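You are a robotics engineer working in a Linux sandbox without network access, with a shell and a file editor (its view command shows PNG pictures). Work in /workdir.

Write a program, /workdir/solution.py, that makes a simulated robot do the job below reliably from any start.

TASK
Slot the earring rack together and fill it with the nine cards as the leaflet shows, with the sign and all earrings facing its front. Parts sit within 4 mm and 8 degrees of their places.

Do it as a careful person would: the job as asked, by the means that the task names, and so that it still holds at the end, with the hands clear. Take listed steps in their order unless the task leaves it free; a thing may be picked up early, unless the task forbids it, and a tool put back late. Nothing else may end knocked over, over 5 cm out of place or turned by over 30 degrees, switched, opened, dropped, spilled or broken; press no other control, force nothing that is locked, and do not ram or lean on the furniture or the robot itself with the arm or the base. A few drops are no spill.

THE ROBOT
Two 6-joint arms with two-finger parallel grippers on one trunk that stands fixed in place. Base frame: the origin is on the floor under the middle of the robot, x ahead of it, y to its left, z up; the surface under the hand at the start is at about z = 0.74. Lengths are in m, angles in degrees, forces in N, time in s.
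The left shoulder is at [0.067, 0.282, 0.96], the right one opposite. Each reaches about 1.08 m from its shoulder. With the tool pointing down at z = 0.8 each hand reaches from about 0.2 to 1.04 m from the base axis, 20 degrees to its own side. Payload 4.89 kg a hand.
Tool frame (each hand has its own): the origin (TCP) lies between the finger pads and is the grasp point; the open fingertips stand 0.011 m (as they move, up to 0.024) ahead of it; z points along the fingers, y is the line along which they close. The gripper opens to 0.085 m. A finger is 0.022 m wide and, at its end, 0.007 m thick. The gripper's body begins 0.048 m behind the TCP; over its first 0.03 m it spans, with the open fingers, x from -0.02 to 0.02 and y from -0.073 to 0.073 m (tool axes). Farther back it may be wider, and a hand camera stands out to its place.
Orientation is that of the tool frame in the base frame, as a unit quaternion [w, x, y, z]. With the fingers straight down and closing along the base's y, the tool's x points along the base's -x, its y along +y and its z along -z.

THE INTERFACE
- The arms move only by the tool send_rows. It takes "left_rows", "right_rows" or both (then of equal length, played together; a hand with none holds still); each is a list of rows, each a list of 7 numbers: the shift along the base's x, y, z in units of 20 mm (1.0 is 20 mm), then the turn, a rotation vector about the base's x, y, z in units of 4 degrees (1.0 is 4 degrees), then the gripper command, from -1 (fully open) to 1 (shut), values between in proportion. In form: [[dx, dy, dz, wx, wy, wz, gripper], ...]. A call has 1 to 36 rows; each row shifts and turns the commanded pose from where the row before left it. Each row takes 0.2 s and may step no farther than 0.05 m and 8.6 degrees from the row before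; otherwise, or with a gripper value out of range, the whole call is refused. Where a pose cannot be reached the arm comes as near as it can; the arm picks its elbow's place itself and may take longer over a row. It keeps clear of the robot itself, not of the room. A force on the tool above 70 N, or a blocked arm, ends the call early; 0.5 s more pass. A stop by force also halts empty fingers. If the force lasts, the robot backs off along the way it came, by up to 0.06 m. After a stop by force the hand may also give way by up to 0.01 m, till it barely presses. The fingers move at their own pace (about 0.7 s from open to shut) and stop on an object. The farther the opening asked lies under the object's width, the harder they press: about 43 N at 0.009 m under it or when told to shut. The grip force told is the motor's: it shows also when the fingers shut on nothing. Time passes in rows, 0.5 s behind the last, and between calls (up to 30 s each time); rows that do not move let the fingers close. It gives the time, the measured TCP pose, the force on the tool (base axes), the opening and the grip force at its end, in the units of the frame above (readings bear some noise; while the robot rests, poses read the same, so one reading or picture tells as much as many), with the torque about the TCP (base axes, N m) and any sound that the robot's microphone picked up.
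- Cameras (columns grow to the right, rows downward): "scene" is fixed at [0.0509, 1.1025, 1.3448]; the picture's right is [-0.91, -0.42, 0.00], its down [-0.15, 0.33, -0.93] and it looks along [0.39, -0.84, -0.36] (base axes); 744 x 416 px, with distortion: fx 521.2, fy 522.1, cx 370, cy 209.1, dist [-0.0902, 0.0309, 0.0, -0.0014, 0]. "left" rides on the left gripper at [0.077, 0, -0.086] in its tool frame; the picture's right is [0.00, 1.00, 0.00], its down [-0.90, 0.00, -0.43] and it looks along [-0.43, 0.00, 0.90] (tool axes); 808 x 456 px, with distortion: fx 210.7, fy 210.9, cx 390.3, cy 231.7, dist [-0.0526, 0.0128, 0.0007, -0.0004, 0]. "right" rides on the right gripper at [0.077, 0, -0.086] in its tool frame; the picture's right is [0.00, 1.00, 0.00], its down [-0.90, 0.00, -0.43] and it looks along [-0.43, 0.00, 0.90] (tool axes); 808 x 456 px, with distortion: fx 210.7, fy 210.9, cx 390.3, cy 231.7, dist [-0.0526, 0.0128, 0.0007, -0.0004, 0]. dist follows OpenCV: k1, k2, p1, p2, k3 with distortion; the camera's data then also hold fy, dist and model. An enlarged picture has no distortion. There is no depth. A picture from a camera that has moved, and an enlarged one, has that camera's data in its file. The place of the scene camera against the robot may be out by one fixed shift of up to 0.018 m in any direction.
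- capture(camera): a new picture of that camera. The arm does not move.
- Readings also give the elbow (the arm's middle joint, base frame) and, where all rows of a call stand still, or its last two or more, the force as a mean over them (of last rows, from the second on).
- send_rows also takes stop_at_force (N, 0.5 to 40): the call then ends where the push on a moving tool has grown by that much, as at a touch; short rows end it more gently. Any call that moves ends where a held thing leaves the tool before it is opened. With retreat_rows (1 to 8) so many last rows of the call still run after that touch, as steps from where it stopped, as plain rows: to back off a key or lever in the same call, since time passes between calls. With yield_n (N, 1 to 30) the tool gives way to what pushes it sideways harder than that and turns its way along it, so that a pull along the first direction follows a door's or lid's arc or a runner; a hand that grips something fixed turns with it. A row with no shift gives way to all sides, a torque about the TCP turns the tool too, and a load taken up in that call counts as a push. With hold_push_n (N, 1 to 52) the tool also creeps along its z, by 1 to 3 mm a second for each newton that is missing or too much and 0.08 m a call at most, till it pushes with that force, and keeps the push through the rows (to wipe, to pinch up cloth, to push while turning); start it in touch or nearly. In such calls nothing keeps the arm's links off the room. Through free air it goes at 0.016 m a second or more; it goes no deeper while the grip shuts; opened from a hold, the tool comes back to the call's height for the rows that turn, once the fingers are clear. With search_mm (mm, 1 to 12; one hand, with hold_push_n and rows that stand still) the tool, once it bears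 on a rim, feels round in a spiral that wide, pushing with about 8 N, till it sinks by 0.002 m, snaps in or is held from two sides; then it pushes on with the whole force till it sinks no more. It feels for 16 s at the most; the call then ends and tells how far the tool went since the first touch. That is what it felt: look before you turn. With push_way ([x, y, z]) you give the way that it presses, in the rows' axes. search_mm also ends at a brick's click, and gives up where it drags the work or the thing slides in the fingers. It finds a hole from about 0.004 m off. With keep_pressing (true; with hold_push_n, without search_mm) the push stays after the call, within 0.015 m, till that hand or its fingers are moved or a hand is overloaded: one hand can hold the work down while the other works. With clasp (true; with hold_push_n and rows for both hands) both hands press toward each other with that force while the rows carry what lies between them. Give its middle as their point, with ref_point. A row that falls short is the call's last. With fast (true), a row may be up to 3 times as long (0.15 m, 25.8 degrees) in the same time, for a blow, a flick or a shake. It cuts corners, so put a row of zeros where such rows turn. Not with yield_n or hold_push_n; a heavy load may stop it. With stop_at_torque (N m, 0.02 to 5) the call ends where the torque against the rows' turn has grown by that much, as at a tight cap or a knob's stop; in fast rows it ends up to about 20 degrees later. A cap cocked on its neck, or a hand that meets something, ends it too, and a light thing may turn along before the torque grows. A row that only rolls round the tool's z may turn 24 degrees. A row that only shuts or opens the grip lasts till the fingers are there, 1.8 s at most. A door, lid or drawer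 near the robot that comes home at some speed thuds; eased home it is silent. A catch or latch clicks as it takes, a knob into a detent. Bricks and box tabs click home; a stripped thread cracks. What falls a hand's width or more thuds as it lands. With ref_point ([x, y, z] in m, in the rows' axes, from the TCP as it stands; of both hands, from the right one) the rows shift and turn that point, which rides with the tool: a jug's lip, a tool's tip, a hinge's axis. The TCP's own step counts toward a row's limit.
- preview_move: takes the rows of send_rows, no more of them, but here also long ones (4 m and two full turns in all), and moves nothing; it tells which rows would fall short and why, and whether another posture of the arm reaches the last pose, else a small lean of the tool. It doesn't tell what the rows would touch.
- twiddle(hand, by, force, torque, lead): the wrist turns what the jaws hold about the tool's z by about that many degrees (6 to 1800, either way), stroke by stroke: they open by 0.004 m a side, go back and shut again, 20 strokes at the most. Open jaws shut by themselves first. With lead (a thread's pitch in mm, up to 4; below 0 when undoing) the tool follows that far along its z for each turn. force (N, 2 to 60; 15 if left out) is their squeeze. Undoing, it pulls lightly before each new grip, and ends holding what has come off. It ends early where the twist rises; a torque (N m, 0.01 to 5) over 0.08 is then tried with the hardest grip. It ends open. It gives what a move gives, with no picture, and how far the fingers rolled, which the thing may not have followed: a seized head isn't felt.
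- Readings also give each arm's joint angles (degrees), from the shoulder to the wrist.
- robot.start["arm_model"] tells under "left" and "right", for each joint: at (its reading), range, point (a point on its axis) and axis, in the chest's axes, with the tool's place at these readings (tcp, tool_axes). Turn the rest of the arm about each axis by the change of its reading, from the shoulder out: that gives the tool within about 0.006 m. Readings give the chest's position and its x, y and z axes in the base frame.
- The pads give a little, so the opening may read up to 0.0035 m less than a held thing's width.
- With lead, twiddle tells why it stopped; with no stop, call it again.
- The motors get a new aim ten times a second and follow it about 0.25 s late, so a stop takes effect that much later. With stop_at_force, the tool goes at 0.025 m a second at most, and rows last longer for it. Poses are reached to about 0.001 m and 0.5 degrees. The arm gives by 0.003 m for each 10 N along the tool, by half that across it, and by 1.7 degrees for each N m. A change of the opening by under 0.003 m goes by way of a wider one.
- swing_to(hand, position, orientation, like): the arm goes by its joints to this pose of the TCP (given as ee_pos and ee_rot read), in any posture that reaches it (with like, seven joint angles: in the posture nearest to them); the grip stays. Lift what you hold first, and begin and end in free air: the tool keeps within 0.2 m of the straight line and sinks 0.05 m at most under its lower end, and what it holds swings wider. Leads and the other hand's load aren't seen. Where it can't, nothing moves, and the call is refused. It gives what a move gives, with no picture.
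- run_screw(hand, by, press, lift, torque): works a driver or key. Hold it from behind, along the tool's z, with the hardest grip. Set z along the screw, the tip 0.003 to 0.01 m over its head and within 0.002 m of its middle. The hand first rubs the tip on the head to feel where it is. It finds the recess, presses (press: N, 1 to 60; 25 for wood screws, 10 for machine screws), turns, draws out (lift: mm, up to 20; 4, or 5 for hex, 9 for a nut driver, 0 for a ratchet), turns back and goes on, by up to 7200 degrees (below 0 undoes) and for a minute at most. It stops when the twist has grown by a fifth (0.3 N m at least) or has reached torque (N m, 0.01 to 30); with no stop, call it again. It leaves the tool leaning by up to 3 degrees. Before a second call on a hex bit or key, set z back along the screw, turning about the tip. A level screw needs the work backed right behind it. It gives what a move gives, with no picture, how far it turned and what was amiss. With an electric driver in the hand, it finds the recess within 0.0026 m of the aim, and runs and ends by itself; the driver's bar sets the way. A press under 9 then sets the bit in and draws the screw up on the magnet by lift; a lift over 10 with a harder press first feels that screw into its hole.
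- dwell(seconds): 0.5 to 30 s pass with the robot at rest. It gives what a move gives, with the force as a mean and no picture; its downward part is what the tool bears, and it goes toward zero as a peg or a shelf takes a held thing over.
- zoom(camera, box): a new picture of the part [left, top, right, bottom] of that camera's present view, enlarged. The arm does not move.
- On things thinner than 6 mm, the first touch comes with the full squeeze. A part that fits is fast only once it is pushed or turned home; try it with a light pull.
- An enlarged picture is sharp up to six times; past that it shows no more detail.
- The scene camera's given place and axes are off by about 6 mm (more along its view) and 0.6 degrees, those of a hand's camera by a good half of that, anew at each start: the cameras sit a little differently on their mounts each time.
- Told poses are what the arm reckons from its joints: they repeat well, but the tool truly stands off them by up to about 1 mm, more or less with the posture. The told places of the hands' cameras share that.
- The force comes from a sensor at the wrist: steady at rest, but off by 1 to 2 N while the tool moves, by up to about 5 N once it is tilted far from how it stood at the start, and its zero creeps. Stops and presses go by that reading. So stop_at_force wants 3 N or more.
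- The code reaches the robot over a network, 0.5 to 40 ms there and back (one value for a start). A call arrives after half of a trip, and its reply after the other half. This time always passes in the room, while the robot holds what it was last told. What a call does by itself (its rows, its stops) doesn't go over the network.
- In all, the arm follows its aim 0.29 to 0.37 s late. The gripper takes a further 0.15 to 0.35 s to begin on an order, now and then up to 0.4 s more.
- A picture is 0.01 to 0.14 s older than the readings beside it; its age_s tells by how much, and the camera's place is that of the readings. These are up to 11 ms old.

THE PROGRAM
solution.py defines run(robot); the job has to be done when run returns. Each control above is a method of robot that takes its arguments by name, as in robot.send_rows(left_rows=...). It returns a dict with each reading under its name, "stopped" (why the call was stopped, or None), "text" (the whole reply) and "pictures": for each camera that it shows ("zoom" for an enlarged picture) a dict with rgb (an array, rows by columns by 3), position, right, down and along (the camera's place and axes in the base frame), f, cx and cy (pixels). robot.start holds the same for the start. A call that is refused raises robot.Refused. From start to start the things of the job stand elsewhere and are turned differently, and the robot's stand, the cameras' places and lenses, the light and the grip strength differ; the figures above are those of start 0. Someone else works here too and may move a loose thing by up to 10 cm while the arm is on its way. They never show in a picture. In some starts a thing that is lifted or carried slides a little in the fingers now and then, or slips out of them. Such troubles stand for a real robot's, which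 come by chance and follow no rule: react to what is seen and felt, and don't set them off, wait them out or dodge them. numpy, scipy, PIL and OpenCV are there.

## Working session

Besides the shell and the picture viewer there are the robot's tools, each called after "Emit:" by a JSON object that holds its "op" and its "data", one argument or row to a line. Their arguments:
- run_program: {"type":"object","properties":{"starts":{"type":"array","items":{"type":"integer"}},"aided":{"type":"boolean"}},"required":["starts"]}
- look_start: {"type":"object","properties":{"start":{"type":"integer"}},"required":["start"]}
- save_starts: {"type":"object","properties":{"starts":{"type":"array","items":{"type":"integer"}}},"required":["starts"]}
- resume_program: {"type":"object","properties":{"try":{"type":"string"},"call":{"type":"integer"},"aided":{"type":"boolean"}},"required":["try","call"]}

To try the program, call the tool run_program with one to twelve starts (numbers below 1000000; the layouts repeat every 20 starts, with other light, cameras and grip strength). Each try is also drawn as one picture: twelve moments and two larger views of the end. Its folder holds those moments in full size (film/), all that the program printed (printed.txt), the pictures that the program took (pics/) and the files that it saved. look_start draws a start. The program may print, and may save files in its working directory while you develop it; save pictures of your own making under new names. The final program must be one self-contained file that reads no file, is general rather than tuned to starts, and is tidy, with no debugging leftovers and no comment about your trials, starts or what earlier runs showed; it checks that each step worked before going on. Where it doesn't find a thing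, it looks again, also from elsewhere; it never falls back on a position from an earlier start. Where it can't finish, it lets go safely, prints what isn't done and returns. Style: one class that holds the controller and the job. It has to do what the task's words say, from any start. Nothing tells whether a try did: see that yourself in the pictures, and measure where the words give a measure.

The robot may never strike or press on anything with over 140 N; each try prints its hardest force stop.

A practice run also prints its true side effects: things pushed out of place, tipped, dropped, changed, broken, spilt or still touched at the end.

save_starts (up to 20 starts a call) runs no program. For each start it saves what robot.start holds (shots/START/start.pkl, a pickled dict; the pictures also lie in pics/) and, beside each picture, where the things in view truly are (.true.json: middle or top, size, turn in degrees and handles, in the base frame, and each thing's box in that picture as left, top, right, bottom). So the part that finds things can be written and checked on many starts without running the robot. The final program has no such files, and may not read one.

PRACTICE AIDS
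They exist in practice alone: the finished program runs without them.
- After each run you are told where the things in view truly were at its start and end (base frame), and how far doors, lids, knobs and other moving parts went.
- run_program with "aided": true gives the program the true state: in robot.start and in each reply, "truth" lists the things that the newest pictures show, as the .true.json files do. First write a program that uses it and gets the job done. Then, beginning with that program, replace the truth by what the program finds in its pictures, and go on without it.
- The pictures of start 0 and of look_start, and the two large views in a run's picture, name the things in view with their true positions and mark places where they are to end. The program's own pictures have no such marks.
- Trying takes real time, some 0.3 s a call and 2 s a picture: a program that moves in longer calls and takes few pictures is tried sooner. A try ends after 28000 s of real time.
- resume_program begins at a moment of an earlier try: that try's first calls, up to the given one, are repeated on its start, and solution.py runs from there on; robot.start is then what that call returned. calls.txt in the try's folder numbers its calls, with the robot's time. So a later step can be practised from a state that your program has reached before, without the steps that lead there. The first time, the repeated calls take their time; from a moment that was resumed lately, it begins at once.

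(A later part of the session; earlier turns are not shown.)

```bash
cd /workdir && cat src/p1_motion.py; cat src/dbg.py; cat tools/lg.sh
```

```text
class RackBuilder:
    """Drives both arms: finds the parts, carries each to its place and checks that it sits there."""

    def __init__(self, robot):
        self.robot = robot
        self.now = robot.start
        self.lens = {hand: robot.start["pictures"][hand] for hand in SIDE}
        self.bias = {hand: np.zeros(3) for hand in SIDE}
        self.mount = {hand: np.eye(4) for hand in SIDE}
        self.lag = {hand: np.zeros(6) for hand in SIDE}
        self.jaws = {hand: OPEN for hand in SIDE}
        self.load = {hand: None for hand in SIDE}
        self.table_colour = {}
        self.corner = corner_shape(930, -560)
        self.lot = np.random.default_rng(0)
        self.things = []
        self.failed = []
        self.base = None
        for hand in SIDE:
            self.note_camera(hand, self.lens[hand])
        self.aim = {hand: self.tool(hand) for hand in SIDE}

    # ------------------------------------------------------------------ arms

    def tool(self, hand):
        """The measured pose of a hand, on the same footing as the told poses of its camera."""
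        w, x, y, z = self.now[hand + "_ee_rot"]
        pose = shift(*(1000 * np.array(self.now[hand + "_ee_pos"]) + self.bias[hand]))
        pose[:3, :3] = Rotation.from_quat([x, y, z, w]).as_matrix()
        return pose

    def opening(self, hand):
        return 1000 * self.now[hand + "_gripper_width"]

    @staticmethod
    def posture(hand, position, direction):
        """How the arm stands for a tool that points along direction: its wrist's joints, from the shoulder."""
        centre = position - 242 * direction - SHOULDER[hand]
        azimuth = np.arctan2(centre[1], centre[0]) + SIDE[hand] * np.arcsin(134 / max(np.hypot(*centre[:2]), 135))
        outward = np.array([np.cos(azimuth), np.sin(azimuth), 0])
        inward = SIDE[hand] * np.array([outward[1], -outward[0], 0])
        axis = SIDE[hand] * np.cross(inward, direction)
        centre = centre - 134 * inward
        joint = centre - 100 * unit(axis)
        return SimpleNamespace(centre=centre, joint=joint, axis=axis, inward=inward, span=np.linalg.norm(joint))

    def arm_shape(self, hand, pose):
        """Boxes round the links of the arm whose hand is at this pose."""
        arm = self.posture(hand, pose[:3, 3], pose[:3, 2])
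        along = (UPPER_ARM ** 2 - FOREARM ** 2 + arm.span ** 2) / (2 * arm.span)
        aside = SIDE[hand] * np.cross(arm.inward, unit(arm.joint)) * np.sqrt(max(UPPER_ARM ** 2 - along ** 2, 0))
        elbow = along * unit(arm.joint) + aside
        starts = np.array([np.zeros(3), elbow, elbow, arm.joint, arm.joint])
        ends = np.array([elbow, elbow + unit(arm.joint - elbow), arm.joint, arm.joint + [0, 0, 1], arm.centre])
        offsets, widths, radii = np.array([(138, 62, 62), (38, 100, 62), (7, 50, 50), (38, 96, 48), (134, 48, 50)]).T
        ways, across = unit(ends - starts), np.tile(arm.inward, (5, 1))
        return SimpleNamespace(edges=np.zeros((0, 4, 3)), axes=np.stack([ways, across, np.cross(ways, across)], axis=1),
                               centres=SHOULDER[hand] + (starts + ends) / 2 + offsets[:, None] * across,
                               halves=np.c_[np.linalg.norm(ends - starts, axis=1) / 2 + radii, widths, radii])

    def roll(self, hand, pose):
        """The angle of the last joint at this pose."""
        axis = self.posture(hand, pose[:3, 3], pose[:3, 2]).axis
        return np.degrees(np.arctan2(axis @ pose[:3, 1], -axis @ pose[:3, 0]))

    def reaches(self, hand, pose, stretch=803):
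        """Whether the arm gets to this pose, away from the limits of its length and its wrist."""
        arm = self.posture(hand, pose[:3, 3], pose[:3, 2])
        return 190 < arm.span < stretch and np.linalg.norm(arm.axis) > 0.4 and abs(self.roll(hand, pose)) < 168

    def between(self, hand, start, end, speed):
        """Poses a row apart on a straight way that starts and ends gently and keeps the last joint in range."""
        rolls = self.roll(hand, start), self.roll(hand, end)

        def at(share):
            position = start[:3, 3] + share * (end[:3, 3] - start[:3, 3])
            z = unit(start[:3, 2] + share * (end[:3, 2] - start[:3, 2]))
            x = -unit(self.posture(hand, position, z).axis)
            pose = shift(*position)
            pose[:3, :3] = np.c_[x, np.cross(z, x), z]
            return pose @ turn(z=rolls[0] + share * (rolls[1] - rolls[0]))

        coarse = [at(share) for share in np.linspace(0, 1, 13)]
        angle = 12 * max(np.linalg.norm(to_six(inv(a) @ b)[3:]) for a, b in zip(coarse, coarse[1:]))
        count = int(np.ceil(1.5 * max(np.linalg.norm(end[:3, 3] - start[:3, 3]) / speed, angle / 8, 0.1)))
        return [at(share * share * (3 - 2 * share)) for share in np.arange(1, count + 1) / count]

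    def play(self, hand, poses, **options):
        """Sends the hand through these poses; tells whether it went all the way."""
        grip = float(np.clip(1 - 2 * self.jaws[hand] / OPEN, -1, 1))
        for first in range(0, len(poses), 36):
            rows = []
            for pose in poses[first:first + 36]:
                last, self.aim[hand] = self.aim[hand], pose
                rows.append([*((pose - last)[:3, 3] / 20).tolist(), *(to_six(pose @ inv(last))[3:] / 4).tolist(), grip])
            self.now = self.robot.send_rows(**{hand + "_rows": rows}, **options)
            miss = to_six(inv(self.aim[hand]) @ self.tool(hand))
            halted = self.now["stopped"] or (first + 36 >= len(poses) and np.abs(miss).max() > 7)
            if halted:
                self.aim[hand], self.lag[hand] = self.tool(hand), np.zeros(6)
            self.check_loads()
            if halted:
                return False
        self.lag[hand] += (1.0 if len(poses) > 12 else 0.5) * (miss - self.lag[hand])
        return True

    def holds(self, hand, grasp):
        """Whether the fingers are still kept apart by what they have shut on."""
        return self.opening(hand) > grasp.shut + 0.35 * (grasp.width - grasp.shut)

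    def check_loads(self):
        """Notices a part that has left the fingers."""
        for hand, part in self.load.items():
            if part is not None and not self.holds(hand, part.grasp):
                part.pose, part.astray, self.load[hand] = self.tool(hand) @ part.held, True, None
                self.set_jaws(hand, part.grasp.opening)
                raise Setback("the %s slipped out of the fingers" % part.name)

    def move(self, hand, *stations, speed=45.0, rest=2, **options):
        """Moves straight from station to station (speed in mm a row); tells whether it went all the way."""
        poses = []
        for station in stations:
            poses += self.between(hand, poses[-1] if poses else self.aim[hand], station, speed)
        return self.play(hand, poses + poses[-1:] * rest, **options)

    def follow(self, hand, poses, **options):
        """Like play, for a way on which nothing should stop the hand."""
        if not self.play(hand, poses, **options):
            raise Setback("the %s hand was held up" % hand)

    def go(self, hand, goal, speed=45.0):
        self.follow(hand, self.between(hand, self.aim[hand], goal, speed))

    def set_jaws(self, hand, opening):
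        self.jaws[hand] = opening
        self.play(hand, [self.aim[hand]])

    def corrected(self, hand, goal):
        """The aim that brings the measured pose to goal, as far as their difference has lasted over the last moves."""
        return goal @ to_pose(-self.lag[hand])

    # ------------------------------------------------------------------ free ways

    def obstacles(self, *ignored):
        """All that stands on the table, as pairs of a model and its pose."""
        return [(thing.model, thing.pose) for thing in self.things
                if all(thing is not other for other in (*ignored, *self.load.values()))]

    def scenery(self, *ignored):
        """One model of the table, the walls and all that stands there."""
        return joined([(self.corner, shift()), *self.obstacles(*ignored)])

    def outline(self, hand):
        """The hand with what it holds."""
        part = self.load[hand]
        if part is None:
            return hand_shape(self.jaws[hand])
        return joined([(hand_shape(part.grasp.width), shift()), (part.model, part.held)])

    def swept(self, hand, poses, outline):
        """An arm and its hand's outline at all these poses."""
        return joined([(outline, pose) for pose in poses] + [(self.arm_shape(hand, pose), shift()) for pose in poses])

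    def room(self, hand, poses, outline, scenery):
        """The least clearance of an arm over these poses; none at all where it cannot follow them."""
        if not all(self.reaches(hand, pose, 816) for pose in poses):
            return -np.inf
        return gap(self.swept(hand, poses, outline), scenery)

    def keep_out(self, hand, pose=None):
        """The space round an arm, as it stands or with its hand at pose, that the other one leaves free."""
        pose = self.aim[hand] if pose is None else pose
        space = self.swept(hand, [pose, shift(z=-45) @ pose], self.outline(hand))
        space.halves += 12
        return space

    def climb(self, hand, pose, outline, scenery):
        """Poses a row apart that lead up from pose, drawing in where the arm gets short or the room tight."""
        margin = min(self.room(hand, [pose], outline, scenery) - 0.3, 6)
        inward = np.degrees(np.arctan2(*(SHOULDER[hand] - pose[:3, 3])[1::-1]))
        steps = [np.array([0, 0, 15])] + [carry(turn(z=inward + swing), step) for step in ([6, 0, 15], [13, 0, 12], [18, 0, 4])
                                          for swing in (0, 35, -35, 70, -70)]
        poses = [pose]
        while poses[-1][2, 3] < 1190:
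            stretch = max(self.posture(hand, poses[-1][:3, 3], pose[:3, 2]).span, 803)
            trials = ([shift(*(share * step)) @ poses[-1] for share in (0.5, 1)] for step in steps)
            way = next((way for way in trials if self.reaches(hand, way[1], stretch)
                        and self.room(hand, way, outline, scenery) > margin), None)
            if way is None:
                break
            poses.append(way[1])
        return poses

    def route(self, hand, start, goal, outline, scenery):
        """Poses a row apart along the lowest free way up, across and down again; None if there is none."""
        ascents = [self.climb(hand, pose, outline, scenery) for pose in (start, goal)]
        for margin, height in itertools.product((18, 7), np.arange(min(start[2, 3], goal[2, 3]), 1220, 30)):
            up, down = (poses[:1 + sum(pose[2, 3] < height for pose in poses)] for poses in ascents)
            if self.room(hand, [up[-1], *self.between(hand, up[-1], down[-1], 24)], outline, scenery) > margin:
                return up + self.between(hand, up[-1], down[-1], 2.5 * margin) + down[::-1] + [goal]
        return None

    def accessible(self, hand, goal, outline):
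        """Whether a hand can come to goal while the other one is parked."""
        other = self.keep_out(OTHER[hand], self.parking(OTHER[hand]))
        return (self.room(hand, [goal], outline, other) > 20
                and self.route(hand, self.parking(hand), goal, outline, joined([(self.scenery(), shift()), (other, shift())])))

    def pass_by(self, hand, goal):
        """Takes a hand to goal by a free way past the other arm, feeling along where it is tight; tells whether there is one."""
        if np.allclose(self.aim[hand], goal):
            return True
        outline, other = self.outline(hand), self.keep_out(OTHER[hand])
        if self.room(hand, [goal], outline, other) < 20:
            return False
        scenery = joined([(self.scenery(), shift()), (other, shift())])
        poses = self.route(hand, self.aim[hand], goal, outline, scenery) or []
        for tight, stretch in itertools.groupby(poses, lambda pose: self.room(hand, [pose], outline, scenery) < 7):
            self.follow(hand, list(stretch), **{"stop_at_force": 10} if tight else {})
        return bool(poses)

    def make_way(self, hand, goal):
        """Takes a hand to goal, if need be after the arms have withdrawn; tells whether there is a way."""
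        for idle in (OTHER[hand], hand, OTHER[hand]):
            if self.pass_by(hand, goal):
                return True
            self.pass_by(idle, self.parking(idle))
        return self.pass_by(hand, goal)

    def travel(self, hand, goal):
        if not self.make_way(hand, goal):
            raise Setback("the %s hand has no free way" % hand)

    @staticmethod
    def parking(hand):
        return pointing(350, 350 * SIDE[hand], 1100)

    def park(self, hand):
        self.travel(hand, self.parking(hand))

    # ------------------------------------------------------------------ cameras

    @staticmethod
    def camera_pose(picture):
        pose = shift(*(1000 * np.asarray(picture["position"])))
        axes = np.c_[picture["right"], picture["down"], picture["along"]]
        pose[:3, :3] = Rotation.from_matrix(axes).as_matrix()
        return pose

    def note_camera(self, hand, picture):
        """Learns by how much a hand's told pose differs from the one that its camera's told pose implies."""
        self.bias[hand] += (self.camera_pose(picture) @ inv(CAMERA) - self.tool(hand))[:3, 3]

    def picture(self, hand, points=None, margin=8):
        """An enlarged picture of the hand's camera that takes in these points, or all that the hand leaves free."""
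        lens = self.lens[hand]
        height, width = lens["rgb"].shape[:2]
        low, high = np.array([0.11 * width, 0]), np.array([0.86 * width, 0.75 * height])
        if points is not None:
            seen = carry(inv(self.tool(hand) @ CAMERA @ self.mount[hand]), points)
            seen[:, 2] = np.maximum(seen[:, 2], 0.3 * np.linalg.norm(seen[:, :2], axis=1) + 1)
            matrix = np.array([[lens["f"], 0, lens["cx"]], [0, lens["fy"], lens["cy"]], [0, 0, 1]])
            pixels = cv2.projectPoints(seen, np.zeros(3), np.zeros(3), matrix, lens["dist"])[0][:, 0]
            low = np.clip(pixels.min(axis=0) - margin, 0, [width - 20, height - 20])
            high = np.clip(pixels.max(axis=0) + margin, low + 20, [width, height])
        size = np.array([width, height]) * max(*((high - low) / [width, height]), 1 / 6)
        low = np.clip((low + high - size) / 2, 0, [width, height] - size)
        zoomed = self.robot.zoom(camera=hand, box=[int(v) for v in (*low, *(low + size))])["pictures"]["zoom"]
        self.note_camera(hand, zoomed)
        return self.prepared(hand, zoomed, {side: (self.tool(side), self.opening(side)) for side in SIDE})

    def prepared(self, hand, picture, hands):
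        """A view: a picture with its slopes, its colours, its camera's pose and the hands that may hide things in it."""
        smooth = cv2.GaussianBlur(np.sqrt(picture["rgb"].astype(np.float32) + 8), (0, 0), 0.8)
        slopes = [cv2.Sobel(smooth, cv2.CV_32F, *order, scale=0.125) for order in ((1, 0), (0, 1))]
< truncated lines 276-306 >
...them."""
        pixels, depths = self.project(view, points)
        clear = (depths > 20) & np.all((pixels > 4) & (pixels < np.array(view.rgb.shape[1::-1]) - 5), axis=1)
        clear[clear] = self.free_run(view, points[clear], screens) >= 1
        return clear

    def depth_image(self, view, screens):
        """For each pixel, the depth of the nearest hand or screen."""
        height, width = view.rgb.shape[:2]
        pixels = np.dstack(np.meshgrid(np.arange(2, width, 4), np.arange(2, height, 4)))
        rays = np.dstack([(pixels - view.centre) / view.f, np.ones(pixels.shape[:2])])
        depths = np.float32([self.free_run(view, carry(self.eye(view), row), screens) for row in rays])
        return cv2.resize(depths, (width, height), interpolation=cv2.INTER_NEAREST)

    # ------------------------------------------------------------------ fitting models to pictures

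    def edge_samples(self, view, model, pose, frame, screens, span):
        """Along the visible edges: the edge strength across each, and how a move of frame shifts it (pixels)."""
        ends = carry(pose, model.edges[:, :2])
        eye = self.eye(view)[:3, 3]
        facing = np.einsum("ikj,ij->ik", model.edges[:, 2:] @ pose[:3, :3].T, unit(eye - ends.mean(axis=1)))
        ends = ends[facing.max(axis=1) > 0.02]
        ways = ends[:, 1] - ends[:, 0]
        rays = ends.mean(axis=1) - eye
        lengths = view.f * np.linalg.norm(np.cross(ways, unit(rays)), axis=1) / np.linalg.norm(rays, axis=1)
        counts = np.where(lengths < 5, 0, np.clip(np.sqrt(lengths * 0.9), 1, 60)).astype(int)
        edge = np.repeat(np.arange(len(ends)), counts)
        shares = (np.arange(len(edge)) - np.repeat(np.cumsum(counts) - counts, counts) + 1) / (counts[edge] + 1)
        points = ends[edge, 0] + shares[:, None] * ways[edge]
        clear = self.in_sight(view, points, [(model, pose), *screens])
        points, ways = points[clear], unit(ways[edge[clear]])
        if not len(points):
            return np.zeros((0, 2 * span + 1)), np.zeros((0, 6))
        pixels = self.project(view, points)[0]
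        along = unit(self.project(view, points + 0.1 * ways)[0] - pixels)
        across = along[:, ::-1] * [-1, 1]
        moves = [*frame[:3, :3].T, *(np.radians(np.cross(axis, points - frame[:3, 3])) for axis in frame[:3, :3].T)]
        rates = np.stack([np.sum((self.project(view, points + 0.01 * move)[0] - pixels) * across, axis=1) / 0.01
                          for move in moves], axis=1)
        line = pixels[:, None] + np.arange(-span, span + 1)[:, None] * across[:, None]
        slope_u, slope_v = (sum(cv2.remap(slope, (line + k * along[:, None]).astype(np.float32), None, cv2.INTER_LINEAR)
                                for k in (-2, 0, 2)) / 3 for slope in view.slopes)
        normal, tangent = (np.linalg.norm(slope_u * way[:, 0, None, None] + slope_v * way[:, 1, None, None], axis=2)
                           for way in (across, along))
        return np.maximum(normal - 0.7 * tangent, 0) / view.grain, rates

    def sweep(self, views, model, pose, frame, screens, ranges):
        """The move of frame, within these ranges of its six freedoms, that lays the model best on the pictures' edges."""
        free = np.flatnonzero(ranges)
        ranges = np.asarray(ranges, float)[free]
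        trials = np.array(list(itertools.product(np.linspace(-1, 1, {1: 61, 2: 41}.get(len(free), 25)), repeat=len(free))))
        scores = np.zeros(len(trials))
        for view in views:
            rates = self.edge_samples(view, model, pose, frame, screens, 1)[1][:, free] * ranges
            if not len(rates):
                continue
            widest = np.abs(rates).sum(axis=1)
            span = int(min(widest.max(), 250)) + 2
            strength = self.edge_samples(view, model, pose, frame, screens, span)[0]
            blur = max(float(np.median(widest)) / 30, 0.7)
            peak = cv2.dilate(strength, np.ones((1, 2 * int(blur) + 1))) >= cv2.dilate(strength, np.ones((1, 2 * int(blur) + 3)))
            evidence = cv2.dilate(strength / (strength + 5), np.ones((1, 2 * int(blur) + 1))) * peak
            evidence = cv2.GaussianBlur(evidence, (2 * int(3 * blur) + 1, 1), blur).astype(np.float32)
            for chunk in range(0, len(rates), 200):
                places = np.clip(np.rint(rates[chunk:chunk + 200] @ trials.T).astype(int) + span, 0, 2 * span)
                scores += np.take_along_axis(evidence[chunk:chunk + 200], places, axis=1).sum(axis=0)
        best = np.zeros(6)
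        best[free] = trials[np.argmax(scores * (1 - 0.01 * np.sum(trials ** 2, axis=1)))] * ranges
        return best

    def fit(self, views, model, pose, spread, search=None, screens=(), frame=None):
        """Fits a model to pictures. Spread and search are in the six freedoms of frame (by default the model's)."""
        frame = pose if frame is None else frame
        local, moved = inv(frame) @ pose, np.zeros(6)
        if search is not None:
            for share in (1.0, 0.2):
                moved += self.sweep(views, model, frame @ to_pose(moved) @ local, frame @ to_pose(moved), screens,
                                    share * np.array(search))
        prior = 1 / np.square(spread)
        for window in (2.5, 2.0, 1.5, 1.2, 1.0, 1.0):
            now = frame @ to_pose(moved)
            samples = [self.edge_samples(view, model, now @ local, now, screens, 7) for view in views]
            strength, rates = (np.concatenate(column) for column in zip(*samples))
            inner, offsets = strength[:, 1:-1], np.arange(-6, 7)
            peaks = (inner > strength[:, :-2]) & (inner >= strength[:, 2:]) & (inner > 2)
            merit = peaks * inner / (inner + 5) * np.exp(-0.5 * (offsets / (1.5 * window)) ** 2)
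            rows, best = np.arange(len(merit)), merit.argmax(axis=1)
            before, top, after = (strength[rows, best + k] for k in range(3))
            gaps = offsets[best] + 0.5 * (after - before) / np.maximum(2 * top - before - after, 1e-6)
            trust = peaks[rows, best] * top / (top + 5)
            step = np.zeros(6)
            for _ in range(4):
                weights = trust / (1 + ((gaps - rates @ step) / (0.6 * window)) ** 2) ** 2 / 0.7 ** 2
                information = rates.T @ (weights[:, None] * rates)
                step = np.linalg.solve(information + np.diag(prior), rates.T @ (weights * gaps) - prior * moved)
            moved = to_six(to_pose(moved) @ to_pose(step))
        matched = (trust > 0.35) & (np.abs(gaps - rates @ step) < 1.3)
        return SimpleNamespace(pose=frame @ to_pose(moved) @ local, moved=moved, information=information,
                               match=matched.sum() / max(len(matched), 12), samples=len(matched))

    def fit_warily(self, views, model, pose, spread, searches, screens, frame, reach=0):
        """Like fit with the first of these searches, but it takes what a later one finds if that is clearly better.

        The last ones go, within reach, along the frame's x: the way in which a part's long edges tell nothing.
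        """
        def attempt(search, slide=0):
            slid = frame @ shift(slide)
            fit = self.fit(views, model, slid @ inv(frame) @ pose, spread, search, screens, slid)
            fit.moved[0] += slide
            return fit

        best = attempt(searches[0])
        slides = [((13, spread[1], 0, 0, 0, 0), side * slide) for slide in np.arange(18, reach, 20) for side in (1, -1)]
        for tries in [[(search, 0)] for search in searches[1:]] + [slides]:
            if best.match < 0.88:
                best = max([best, *itertools.starmap(attempt, tries)], key=lambda fit: fit.match + 0.07 * (fit is best))
        return best


import pickle as _pk, time as _tm, traceback as _tb, inspect as _in
np.set_printoptions(precision=2, suppress=True, linewidth=200)
class Dbg(RackBuilder):
    count = 0
    def __init__(self, robot):
        self.log = open('log.txt', 'w'); self.t0 = _tm.time(); self.calls = 0; self.depth = 0; self.fits = []
        super().__init__(robot)
    def note(self, *a):
        print(f'[{self.calls} t{self.now["time"]:.0f} r{_tm.time()-self.t0:.0f}]', *a, file=self.log, flush=True)
    def prepared(self, hand, picture, opening):
        view = super().prepared(hand, picture, opening)
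        self.count += 1; self.calls += 1
        view.id = self.count
        pic = dict(picture); pic['rgb'] = cv2.imencode('.jpg', picture['rgb'], [1, 97, cv2.IMWRITE_JPEG_SAMPLING_FACTOR, cv2.IMWRITE_JPEG_SAMPLING_FACTOR_444])[1]
        _pk.dump((hand, pic, opening, dict(self.mount), self.state()), open(f'v{self.count:03d}.pkl', 'wb'))
        return view
    def state(self):
        ix = lambda t: next((i for i, o in enumerate(self.things) if o is t), None)
        return dict(things=[{**{k: v for k, v in vars(t).items() if k not in ('model', 'host', 'grasp')}, 'grasp': t.grasp and dict(vars(t.grasp)), 'host': ix(t.host), 'origin': t.origin and (ix(t.origin[0]), t.origin[1])} for t in self.things],
                    load={h: ix(p) for h, p in self.load.items()}, table=self.table_colour, walls=(self.corner.centres[1, 0] - self.corner.halves[1, 0], self.corner.centres[2, 1] + self.corner.halves[2, 1]), truth=self.now.get('truth'))
    def fit(self, views, model, pose, spread, search=None, screens=(), frame=None):
        f = super().fit(views, model, pose, spread, search, screens, frame)
        who = _in.stack(0)[1].function
        self.note('  fit', who, 'v', [v.id for v in views][:3], f'm{f.match:.2f}', 'moved', f.moved)
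        self.fits.append((who, [v.id for v in views], model, pose, f.pose, list(screens), spread, search, frame))
        return f
    def play(self, hand, poses, **options):
        self.calls += (len(poses) + 35) // 36; ok = None; had = any(p is not None for p in self.load.values())
        try:
            ok = super().play(hand, poses, **options)
        finally:
            n = self.now
            if not ok or options or had or len(poses) == 1:
                self.note('  play', hand[0], len(poses), options or '', 'err', to_six(inv(poses[-1]) @ self.tool(hand)), 'F', np.array(n[hand + '_ft_force']), 'T', np.array(n[hand + '_wrist_torque']), f'w{self.opening("left"):.1f}/{self.opening("right"):.1f}', n['stopped'] or '')
            self.watch_truth()
            for line in n['text'].split('\n'):
                if any(k in line.lower() for k in ('sound', 'heard', 'thud', 'click', 'short', 'slid', 'slip')): self.note('  TEXT', line[:300])
        return ok
    known = None
    def watch_truth(self):
        T = self.now.get('truth')
        if not T: return
        if self.known is None: self.known = []
        for t in T:
            c = np.array(t['centre']) * 1000
            if not any(k in t['name'] for k in ('rack', 'panel', 'rail', 'card', 'sign')): continue
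            held = [h for h, p in self.load.items() if p is not None and p.kind in t['name'] and np.linalg.norm(carry(self.tool(h) @ p.held, corners(p.model).max(0) * [0, 0, .5]) - c) < 15]
            if held:
                h = held[0]; p = self.load[h]
                self.note('    held', carry(inv(self.tool(h) @ p.held), c) - corners(p.model).max(0) * [0, 0, .5], t['tilt'])
                continue
            if not any(n == t['name'] and np.linalg.norm(c - k) < 4 for n, k in self.known):
                if self.things: self.note('  TRUTH', t['name'], c, t['yaw'], t['tilt'])
                self.known.append((t['name'], c))
    def calibrate(self, hand):
        super().calibrate(hand); self.note('CAL', hand, to_six(self.mount[hand]), to_six(self.base.pose))
    def pick(self, hand, part, grasp):
        self.note('PICK', part.name, part.pose[:3, 3], hand, 'tip', (grasp.pose @ shift(z=24))[:3, 3], 'z', grasp.pose[:3, 2], 'w', grasp.width, 'world z', (part.pose @ grasp.pose)[:3, 2])
        super().pick(hand, part, grasp)
    def tip_up(self, card, t):
        self.note('TIP_UP', t.hand, t.side, card.pose[:3, 3]); super().tip_up(card, t)
    def take_seat(self, part, seat):
        self.note('SEATED', part.name, seat[:3, 3]); super().take_seat(part, seat)
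    def fill(self, name, seats):
        self.steps = 0
        try: super().fill(name, seats)
        except Setback as e:
            self.note('GAVE UP', name, e); print('GAVE UP', name, e, 'call', self.calls); raise
    def assemble(self):
        try: super().assemble()
        except Exception:
            self.note(_tb.format_exc()); raise
    steps = 0
    def advance(self, name, seats):
        self.steps += 1
        if CAP and self.steps > CAP: raise Setback('capped')
        return super().advance(name, seats)
    dice = None
    def follow(self, hand, poses, **options):
        part = self.load[hand]
        if self.dice is None: self.dice = np.random.default_rng(int(1e5 * abs(self.robot.start['left_ee_pos'][1])) + SEED)
        if part is not None and len(poses) > 14 and _in.stack(0)[4].function == 'place' and not hasattr(part, 'dropped'):
            part.dropped = True
            if self.dice.uniform() < DROP.get(part.kind, 0):
                steps = np.cumsum([np.linalg.norm((a - b)[:3, 3]) + 3 for a, b in zip(poses, poses[1:])])
                k = int(np.searchsorted(steps, self.dice.uniform(*DROP_AT) * steps[-1]))
                self.note('FORCED DROP', part.name, poses[k][:3, 3])
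                send, self.load[hand] = self.robot.send_rows, None
                class R:
                    n = 0
                    def send_rows(r, **o):
                        for row in o[hand + '_rows']:
                            r.n += 1
                            if r.n >= k: row[6] = 1 - 2 * (part.grasp.width + 9) / OPEN
                        return send(**o)
                robot, self.robot = self.robot, R()
                self.play(hand, poses[:k + 3]); self.robot = robot
                self.load[hand] = part; self.play(hand, [self.aim[hand]] * 4)
                poses = poses[k + 3:]
        super().follow(hand, poses, **options)


DROP, DROP_AT, SEED, CAP = {}, (0.05, 0.95), 0, 20
def run(robot):
    b = Dbg(robot)
    finish(b, b.run)


def finish(b, job):
    try:
        job()
    except Exception:
        print(_tb.format_exc()[-200:]); b.note(_tb.format_exc())
        try:
            for h in SIDE: b.play(h, [b.aim[h]] * 4); b.picture(h)
        except Exception: pass
    _pk.dump([(w, i, dict(vars(m)), p, q, [(dict(vars(a)), c) for a, c in s], sp, se, fr) for w, i, m, p, q, s, sp, se, fr in b.fits], open('fits.pkl', 'wb'))
    print('t', b.now['time'], 'pics', b.count, 'real', round(_tm.time() - b.t0))
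# compact log filter: lg.sh run
sed -e 's/doubt.*//' -e 's/ T \[[^]]*\]//' -e "s/{'stop_at_force': /SF/" -e 's/stopped in row/STOP/' -e 's/(left hand): the force on the tool changed.*//' -e 's/(right hand): the force on the tool changed.*//' -e 's/  */ /g' -e 's/ r[0-9]*\]/]/' -e 's/\[ /[/g' /workdir/runs/$1/log.txt
```

```bash
cd /workdir && ls runs | grep 031; ls runs/031_start301; grep -nE "SETBACK|HUNT|LOCATE|NUDGE|TIP|HANDOVER|EXAMINE|TURNS|FORCED|TRUTH|VERIFY sign|LOAD sign" runs/031_start301/printed.txt | tail -40 | cut -c1-260
```

```text
031_start301
031_start302
031_start303
031_start307
031_start311
031_start312
031_start313
031_start314
031_start316
031_start319
calls.txt
film
film.png
fits.pkl
log.txt
pics
printed.txt
solution.py
v001.pkl
v002.pkl
v003.pkl
v004.pkl
v005.pkl
v006.pkl
v007.pkl
v008.pkl
v009.pkl
v010.pkl
v011.pkl
v012.pkl
v013.pkl
v014.pkl
v015.pkl
v016.pkl
v017.pkl
v018.pkl
v019.pkl
v020.pkl
v021.pkl
v022.pkl
v023.pkl
v024.pkl
v025.pkl
v026.pkl
v027.pkl
v028.pkl
v029.pkl
v030.pkl
v031.pkl
v032.pkl
v033.pkl
v034.pkl
v035.pkl
v036.pkl
v037.pkl
v038.pkl
v039.pkl
v040.pkl
v041.pkl
v042.pkl
v043.pkl
v044.pkl
v045.pkl
v046.pkl
v047.pkl
v048.pkl
v049.pkl
v050.pkl
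v051.pkl
v052.pkl
v053.pkl
v054.pkl
v055.pkl
v056.pkl
v057.pkl
v058.pkl
v059.pkl
v060.pkl
v061.pkl
v062.pkl
v063.pkl
v064.pkl
v065.pkl
v066.pkl
v067.pkl
v068.pkl
v069.pkl
v070.pkl
v071.pkl
v072.pkl
v073.pkl
v074.pkl
v075.pkl
v076.pkl
v077.pkl
v078.pkl
v079.pkl
v080.pkl
v081.pkl
v082.pkl
v083.pkl
v084.pkl
v085.pkl
v086.pkl
v087.pkl
v088.pkl
v089.pkl
v090.pkl
v091.pkl
v092.pkl
v093.pkl
v094.pkl
v095.pkl
v096.pkl
v097.pkl
v098.pkl
v099.pkl
v100.pkl
v101.pkl
v102.pkl
v103.pkl
v104.pkl
v105.pkl
v106.pkl
v107.pkl
v108.pkl
v109.pkl
v110.pkl
v111.pkl
v112.pkl
v113.pkl
v114.pkl
v115.pkl
v116.pkl
v117.pkl
v118.pkl
v119.pkl
v120.pkl
v121.pkl
v122.pkl
v123.pkl
v124.pkl
v125.pkl
v126.pkl
v127.pkl
```

```bash
cd /workdir && sh tools/lg.sh 031_start301 | grep -E "SETBACK|HUNT|LOCATE|NUDGE|TIP|HANDOVER|EXAMINE|TURNS|FORCED|TRUTH|VERIFY sign|LOAD sign|PICK sign|SEATED sign" | tail -34 | cut -c1-260
```

```text
[105 t281] TRUTH slotted rail [560. -316. 751.] -114.0 0
[107 t284] SETBACK the rail slipped out of the fingers
[117 t309] HUNT rail [(0.39, 0.82, array([561., -315., 752.])), (0.22, 0.74, array([563., -316., 753.])), (0.31, 0.61, array([558., -324., 752.]))] 1.1750678025242083
[117 t309] TURNS [0.14 0.14 0.43 0.42 0.18 0.18 0.19 0.19] [0.76 0.76 0.82 0.82 0.64 0.7 0.7 0.64]
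[117 t309] LOCATE rail [561.47 -315.3 751.5 ] y [-0.92 0.4 -0. ] z [0. 0. 1.] True False
[133 t374] TRUTH slotted rail [607. -71. 782.] 179.0 0
[150 t413] TRUTH slotted rail [606. -111. 812.] 179.0 0
[166 t451] TRUTH slotted rail [606. -151. 842.] 179.0 0
[181 t482] TRUTH black earring card [671. -67. 815.] 179.0 3
[199 t522] TRUTH black earring card [543. -66. 815.] 180.0 3
[214 t553] TRUTH black earring card [607. -67. 815.] 179.0 3
[233 t596] TRUTH white earring card [607. -108. 845.] 179.0 1
[252 t639] TRUTH white earring card [542. -107. 845.] 179.0 1
[267 t671] TRUTH white earring card [671. -108. 845.] 179.0 1
[284 t712] TRUTH brown earring card [606. -147. 875.] 179.0 3
[301 t753] TRUTH brown earring card [670. -147. 875.] 179.0 3
[318 t797] TRUTH brown earring card [542. -146. 875.] 180.0 3
[320 t798] PICK sign [804.07 -345.5 746.84] right tip [10. 0. 23.] z [-0. 0. -1.] w 4 world z [0. -0. -1.]
[326 t817] FORCED DROP sign [805.82 -355.44 961.91]
[329 t824] SETBACK the sign slipped out of the fingers
[339 t850] HUNT sign [(0.14, 0.72, array([807., -345., 777.])), (0.17, 0.55, array([811., -346., 778.])), (0.15, 0.57, array([806., -345., 781.]))] 0.7336819500428194
[350 t895] HUNT sign [(0.16, 0.81, array([808., -344., 777.])), (0.15, 0.81, array([808., -344., 776.])), (0.15, 0.63, array([811., -349., 778.]))] 0.8177708260169844
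[359 t931] HUNT sign [(0.14, 0.83, array([808., -332., 775.])), (0.15, 0.72, array([810., -331., 776.])), (0.17, 0.68, array([808., -339., 779.]))] 0.8177708260169844
[359 t931] TURNS [0.01 0.48 0.11 0.57] [0.78 0.78 0.82 0.82]
[359 t931] LOCATE sign [807. -344.07 776.37] y [0.96 -0.01 0.29] z [0.29 -0.01 -0.96] False False
[359 t931] PICK sign [800.38 -343.88 798.4 ] right tip [-95. 0. 18.01] z [0. 0. 1.] w 4 world z [0.29 -0.01 -0.96]
[363 t958] TRUTH green sign [807. -346. 771.] -90.0 13
[369 t975] EXAMINE sign 0.88 [-3.97 0.17 5.91 -0.52 0.59 0.12]
[369 t975] TURNS [0.46 0.27 0.39 0.32] [0.9 0.9 0.85 0.85]
[376 t994] LOAD sign 0.89 [0.6 -0.25 -1.14 0.58 -0.96 -0.39]
[378 t1001] SEATED sign [0. 60. 172.]
[379 t1002] TRUTH green sign [606. -179. 941.] -1.0 0
[381 t1004] VERIFY sign 0.99 [0.1 -0. 0.13 0.1 0.06 -0.06]
[392 t1031] VERIFY sign 0.96 [-0.23 0.04 0.12 0.17 0.04 -0.15]
```

```bash
cd /workdir && sh tools/lg.sh 031_start302 | grep -E "SETBACK|HUNT|LOCATE|NUDGE|TIP|HANDOVER|EXAMINE|FORCED|TRUTH|VERIFY|PICK|SEATED" | cut -c1-200 | tail -130
```

```text
[49 t138] PICK panel [846.34 219.51 745.5 ] left tip [0. -6. 33.] z [0. 0.26 -0.97] w 9 world z [0.24 -0.09 -0.97]
[54 t153] FORCED DROP panel [642.18 37.66 1026.33]
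[56 t164] TRUTH stepped side panel [873. 58. 744.] -54.0 90
[58 t167] SETBACK the panel slipped out of the fingers
[72 t220] HUNT panel [(0.35, 0.21, array([845., 220., 844.])), (0.35, 0.18, array([599., 10., 845.])), (0.02, 0.48, array([621., -26., 745.]))] 0
[83 t271] HUNT panel [(0.35, 0.16, array([600., 10., 845.])), (0.35, 0.1, array([847., 221., 846.])), (0.35, 0.1, array([611., -161., 846.]))] 0
[95 t329] HUNT panel [(0.14, 0.94, array([871., 57., 743.])), (0.12, 0.75, array([870., 57., 752.])), (0.13, 0.71, array([870., 57., 754.]))] 0.9867944253080941
[95 t329] LOCATE panel [869.77 57.58 744.5 ] y [0.45 -0.89 -0. ] z [0.89 0.45 -0. ] False False
[95 t329] PICK panel [780.37 12.76 744.5 ] right tip [-3.54 60. 116.95] z [-0.97 0. 0.26] w 20 world z [0.23 0.12 -0.97]
[105 t381] EXAMINE panel 0.97 [-0.18 0.02 0.15 -0.4 -0.29 0.1 ]
[109 t395] HANDOVER left 0.88 [0.69 -0.37 0.35 0.26 -0.22 0.23] grasp [-0. -16.14 54.75 -113.44 113.44 25.15] tools [[0.05 0.65 -0.76]
[123 t428] SEATED panel [85. 0. 0.]
[124 t430] TRUTH stepped side panel [602. 9. 846.] 93.0 0
[126 t431] VERIFY panel 0.96 [0.38 -0.19 -0.38 -0. 0.06 -0.01]
[126 t431] PICK panel [828.3 168.78 745.03] left tip [0. -6. 33.] z [0. 0.26 -0.97] w 9 world z [0.24 -0.09 -0.97]
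[140 t467] SEATED panel [-85. 0. 0.]
[141 t468] TRUTH stepped side panel [611. -161. 846.] 93.0 0
[143 t470] VERIFY panel 0.94 [-0.04 -0.2 -0.09 -0.08 0.02 -0.07]
[143 t470] PICK rail [686.79 -479.46 739.24] right tip [0. 0. 7.] z [0. 0. -1.] w 22 world z [0. -0. -1.]
[159 t515] SEATED rail [0. -48. 25.]
[160 t516] TRUTH slotted rail [655. -73. 782.] -87.0 0
[162 t518] VERIFY rail 0.97 [0.18 -0.18 -0.14 0.42 -0.04 0.14]
[162 t518] PICK rail [472.78 -303.89 739.97] right tip [0. 0. 7.] z [-0. 0. -1.] w 22 world z [-0. -0. -1.]
[176 t555] SEATED rail [0. -8. 55.]
[177 t556] TRUTH slotted rail [615. -75. 812.] -87.0 0
[179 t558] VERIFY rail 0.99 [0.17 0.16 0.16 0.26 -0.04 -0.05]
[179 t558] PICK rail [626.97 -398.74 739.56] right tip [0. 0. 7.] z [-0.17 0. -0.98] w 22 world z [0.01 -0.17 -0.98]
[193 t598] SEATED rail [0. 32. 85.]
[194 t599] TRUTH slotted rail [575. -77. 842.] -87.0 0
[196 t601] VERIFY rail 0.96 [0.5 -0.01 0.01 0.3 0.06 -0.08]
[196 t601] PICK black card [512.97 188.75 745.34] left tip [0. 0. 50.] z [-0. 0. -1.] w 1.4 world z [0.03 -0. -1. ]
[211 t647] SEATED black card [64. -48. 37.]
[212 t648] TRUTH black earring card [654. -10. 815.] 93.0 0
[214 t650] VERIFY black card 0.6 [-0.04 -0.16 0.32 -1.5 0.12 -0.22]
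[214 t650] PICK black card [553.11 116.59 746.6 ] left tip [0. 0. 50.] z [0. 0. -1.] w 1.4 world z [0.03 -0. -1. ]
[227 t684] SEATED black card [0. -48. 37.]
[228 t686] TRUTH black earring card [659. -73. 815.] 93.0 3
[230 t687] VERIFY black card 0.69 [-0.21 -0.32 0.17 0.59 -0.13 -0.1 ]
[230 t687] PICK black card [594.66 260.88 746.44] left tip [0. 0. 50.] z [0. 0. -1.] w 1.4 world z [0.03 -0. -1. ]
[244 t726] SEATED black card [-64. -48. 37.]
[245 t727] TRUTH black earring card [661. -137. 815.] 93.0 1
[247 t729] VERIFY black card 0.76 [0.3 0.08 -0. 0.26 -0.07 0.07]
[247 t729] PICK white card [592.69 116.52 746.91] left tip [-8. 0. 50.] z [-0. 0. -1.] w 1.4 world z [0.03 -0. -1. ]
[261 t766] SEATED white card [64. -8. 67.]
[262 t767] TRUTH white earring card [614. -12. 845.] 93.0 0
[264 t769] VERIFY white card 0.67 [-0.12 0.1 -0.63 -1.77 -0.05 0.03]
[264 t769] PICK white card [553.4 188.72 746.88] left tip [0. 0. 50.] z [-0. 0. -1.] w 1.4 world z [0.03 -0. -1. ]
[279 t810] SEATED white card [0. -8. 67.]
[280 t812] TRUTH white earring card [618. -76. 845.] 93.0 1
[282 t814] VERIFY white card 0.77 [0.07 0.1 -0.37 -0.77 0.15 -0.01]
[282 t814] PICK white card [514.21 260.82 746.79] left tip [8. 0. 50.] z [0. 0. -1.] w 1.4 world z [0.03 -0. -1. ]
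[287 t829] FORCED DROP white card [616.75 -131.19 1034.4 ]
[289 t842] TRUTH white earring card [622. -145. 849.] 92.0 13
[291 t846] SETBACK the white card slipped out of the fingers
[303 t886] HUNT white card [(0.16, 0.7, array([613., -74., 769.])), (0.17, 0.61, array([621., -149., 865.])), (0.15, 0.56, array([614., -83., 783.]))] 0.7134452263166854
[313 t932] HUNT white card [(0.18, 0.85, array([615., -101., 772.])), (0.2, 0.8, array([612., -53., 768.])), (0.18, 0.76, array([612., -51., 779.]))] 0.8227261536512054
[323 t980] HUNT white card [(0.16, 0.94, array([619., -146., 851.])), (0.12, 0.71, array([621., -149., 857.])), (0.09, 0.61, array([599., -47., 764.]))] 0.8828021271870686
[323 t980] LOCATE white card [618.91 -145.47 850.29] y [-1. -0.05 0.06] z [0.07 -0.19 0.98] False False
[323 t980] PICK white card [616.57 -139.43 818.96] right tip [8. 0. 50.] z [-0.34 0. -0.94] w 1.4 world z [-0.06 -0.16 -0.99]
[333 t1029] EXAMINE white card 0.82 [-1.6 -0.4 0.27 -0.33 -1.06 0.07]
[342 t1050] SEATED white card [-64. -8. 67.]
[343 t1052] TRUTH white earring card [620. -139. 845.] 93.0 0
[345 t1054] VERIFY white card 0.8 [-0.28 0.55 -1.07 -1.37 -0.27 -0.13]
[345 t1054] PICK brown card [512.82 117.95 746.95] left tip [-8. 0. 50.] z [-0. 0. -1.] w 1.4 world z [0.03 -0. -1. ]
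[361 t1102] SEATED brown card [64. 32. 97.]
[362 t1104] TRUTH brown earring card [574. -14. 875.] 93.0 1
[364 t1105] VERIFY brown card 0.75 [0.19 0.29 -0.9 -0.66 0.6 0.05]
[364 t1105] PICK brown card [593.22 188.28 746.98] left tip [0. 0. 50.] z [0. 0. -1.] w 1.4 world z [0.03 -0. -1. ]
[377 t1140] SEATED brown card [0. 32. 97.]
[378 t1142] TRUTH brown earring card [577. -78. 875.] 93.0 0
[380 t1143] VERIFY brown card 0.8 [0.01 0.34 -0.61 -1.7 0.2 0.12]
[380 t1143] PICK brown card [554.61 261.08 747.36] left tip [8. 0. 50.] z [0. 0. -1.] w 1.4 world z [0.04 -0. -1. ]
[394 t1187] SEATED brown card [-64. 32. 97.]
[395 t1188] TRUTH brown earring card [581. -142. 875.] 93.0 2
[397 t1190] VERIFY brown card 0.88 [-0.21 -0.07 -0.28 -0.15 -0.04 0.04]
[397 t1190] PICK sign [811.98 -414.05 745.52] right tip [-10. 0. 23.] z [0. 0. -1.] w 4 world z [0. -0. -1.]
[413 t1240] SEATED sign [0. 60. 172.]
[414 t1241] TRUTH green sign [547. -80. 941.] 93.0 0
[416 t1243] VERIFY sign 0.95 [-0.05 -0.16 0.27 -0.06 0.08 0.07]
[426 t1268] VERIFY sign 0.99 [-0.3 -0.15 0.02 0.09 -0.07 0.04]
[426 t1268] VERIFY white card 0.88 [-0.03 0.07 4.12 0.21 0.1 -0.02]
[426 t1268] VERIFY black card 0.84 [-0.55 -0.36 -0.83 0.84 0.43 -0.21]
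[426 t1268] VERIFY brown card 0.73 [-0.5 1.15 1.91 -0.37 0.95 -0.23]
[426 t1268] VERIFY brown card 0.69 [-0.37 -2.06 -1.23 2.76 0.13 -0.11]
[426 t1268] VERIFY white card 0.81 [-0.29 -0.23 4.01 -0.25 -0.3 0.12]
[426 t1268] VERIFY black card 0.73 [-1. 0.27 0.68 -0.78 0.38 -0.21]
[426 t1268] VERIFY black card 0.73 [-0.23 -0.09 0.53 1.24 0.63 -0.13]
[426 t1268] VERIFY brown card 0.68 [-0.37 -0.52 8.32 1.92 0.26 0.07]
[426 t1268] VERIFY white card 0.83 [0.34 0.98 2.05 -2.09 -0.32 -0.18]
[437 t1305] HUNT white card [(0.15, 0.84, array([614., -13., 848.])), (0.35, 0.52, array([611., -12., 845.])), (0.16, 0.6, array([610., -52., 775.]))] 0.8214304248491923
[447 t1352] HUNT white card [(0.16, 0.85, array([614., -108., 770.])), (0.16, 0.82, array([612., -64., 774.])), (0.19, 0.77, array([612., -73., 790.]))] 0.8214304248491923
[458 t1403] HUNT white card [(0.1, 0.62, array([784., 179., 783.])), (0.11, 0.58, array([785., 179., 782.])), (0.11, 0.58, array([784., 177., 785.]))] 0.8214304248491923
[458 t1403] LOCATE white card [613.69 -13.67 847.85] y [1. 0.04 0.01] z [-0.01 0.12 0.99] False False
[458 t1403] PICK white card [614.04 -17.49 816.08] left tip [-12.5 0. 54.4] z [0.5 0. -0.87] w 1.4 world z [0.03 -0.6 -0.8 ]
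[464 t1439] TRUTH slotted rail [616. -76. 816.] -88.0 2
[469 t1450] EXAMINE white card 0.93 [-0.98 0.1 0.52 0.76 6.85 0. ]
[469 t1450] SETBACK the front of the white card was not seen
[474 t1468] EXAMINE white card 0.96 [2.16 -0. 0.1 -1.25 0.01 -0.73]
[478 t1481] HANDOVER right 0.85 [-0.21 0.45 -0.35 0.56 0.2 0.82] grasp [-24.5 0. 75.19 0. 150. 0. ] tools [[-0.4 -0.62 -0.67]
[486 t1500] HANDOVER left 0.98 [-1.07 0.33 0.03 0.32 -0.08 -0.05] grasp [24.5 0. 75.19 -173.87 -0. 46.59] tools [[0.79 0.15 -0.59]
[495 t1525] HANDOVER right 0.89 [-0.15 0.97 -0.11 0.18 -0.14 -0.02] grasp [-34.28 0. 62.43 142.8 0. 109.58] tools [[0.29 -0.68 -0.67]
[504 t1549] HANDOVER left 0.96 [0.1 -0.22 -0.37 0.16 0.24 -0.17] grasp [0. 0. -14. 0. 0. 0.] tools [[-0.05 0.83 -0.55]
[512 t1566] HANDOVER right 0.92 [-0.08 -0.33 -0.01 -0.07 0. 0.07] grasp [-21. 0. 57. 127.28 0. 127.28] tools [[0.17 -0.89 -0.42]
[521 t1590] HANDOVER left 0.89 [0.86 1.15 0.56 0.06 -0.05 -0.03] grasp [-10.5 0. -11.19 46.59 0. 173.87] tools [[0. 0.23 -0.97]
[531 t1618] HANDOVER right 0.94 [0.19 0.09 -0.02 0.01 0.06 -0.1 ] grasp [-0.85 0. 71.85 0. 135. 0. ] tools [[-0.07 -0.88 -0.48]
[539 t1640] HANDOVER left 0.96 [0.21 0.11 -0.22 0.03 -0.67 -0.06] grasp [-28.85 0. 42.15 0. 45. 0. ] tools [[-0.3 0.48 -0.82]
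[547 t1663] HANDOVER right 0.8 [0.4 -0.15 0.36 -0.16 0.22 0.06] grasp [8.57 0. 77.28 178.46 0. 23.49] tools [[0.01 -0.88 -0.47]
[556 t1687] HANDOVER left 0.9 [-0.05 0.07 0.07 -0.24 -0.01 -0.26] grasp [-34.28 0. 51.57 109.58 0. 142.8 ] tools [[0.04 0.81 -0.58]
[565 t1715] HANDOVER right 0.89 [0.33 0.97 0.46 0.12 -0.02 0.12] grasp [8.57 0. -13.28 23.49 0. 178.46] tools [[0.45 -0.41 -0.8 ]
[575 t1745] HANDOVER left 0.68 [-0.02 0.78 -0.04 -0.37 0.01 -0.69] grasp [32.19 0. 46.5 -90. -0. 155.88] tools [[0.34 0.73 -0.59]
[584 t1773] HANDOVER right 1.0 [-0.39 -0.42 -0.97 -0.06 -0.04 0.13] grasp [-19.43 0. -13.28 0. 15. 0. ] tools [[-0.27 -0.54 -0.8 ]
[593 t1802] HANDOVER left 0.98 [0.83 0.01 0.56 0.13 -0.22 -0.05] grasp [-20.28 0. 62.43 142.8 0. 109.58] tools [[0.14 0.77 -0.63]
[602 t1826] HANDOVER right 0.95 [-0.16 0.85 0.04 0.15 0.06 -0.13] grasp [-28.85 0. -7.85 68.88 0. 166.3 ] tools [[0.43 -0.46 -0.78]
[610 t1847] HANDOVER left 0.87 [-0.07 -0.66 0.13 0.24 -0.21 -0.06] grasp [14. 0. -14. 0. 0. 0.] tools [[0.13 0.5 -0.85]
[620 t1880] HANDOVER right 1.0 [0.07 1.26 0.2 0.18 -0.02 -0.05] grasp [7. 0. 57. -127.28 -0. 127.28] tools [[0.24 -0.86 -0.45]
[629 t1902] HANDOVER left 1.0 [0.58 -0.5 -0.36 0.01 -0.04 -0.07] grasp [19.43 0. -13.28 -23.49 -0. 178.46] tools [[0.32 0.54 -0.78]
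[638 t1925] HANDOVER right 0.78 [-0.73 -0.81 -0.48 -0.03 -0.04 -0.01] grasp [4.19 0. 67.5 -0. -120. -0. ] tools [[0.06 -0.73 -0.69]
[647 t1949] HANDOVER left 0.98 [0.29 0.47 0.44 -0.07 -0.01 -0.11] grasp [-3.5 0. -11.19 0. -30. 0. ] tools [[0.5 0.62 -0.6 ]
[655 t1967] HANDOVER right 0.92 [-0.31 -0.42 0.01 -0.09 -0.15 0.12] grasp [6.28 0. 62.43 -0. -105. -0. ] tools [[0.14 -0.75 -0.64]
[659 t1975] SETBACK capped
[659 t1975] SETBACK capped
[659 t1975] SETBACK capped
[659 t1975] SETBACK capped
[659 t1975] SETBACK capped
[659 t1975] SETBACK capped
[663 t1987] TRUTH white earring card [401. -79. 761.] -177.0 90
[664 t1989] TRUTH white earring card [384. -79. 743.] -177.0 90
```

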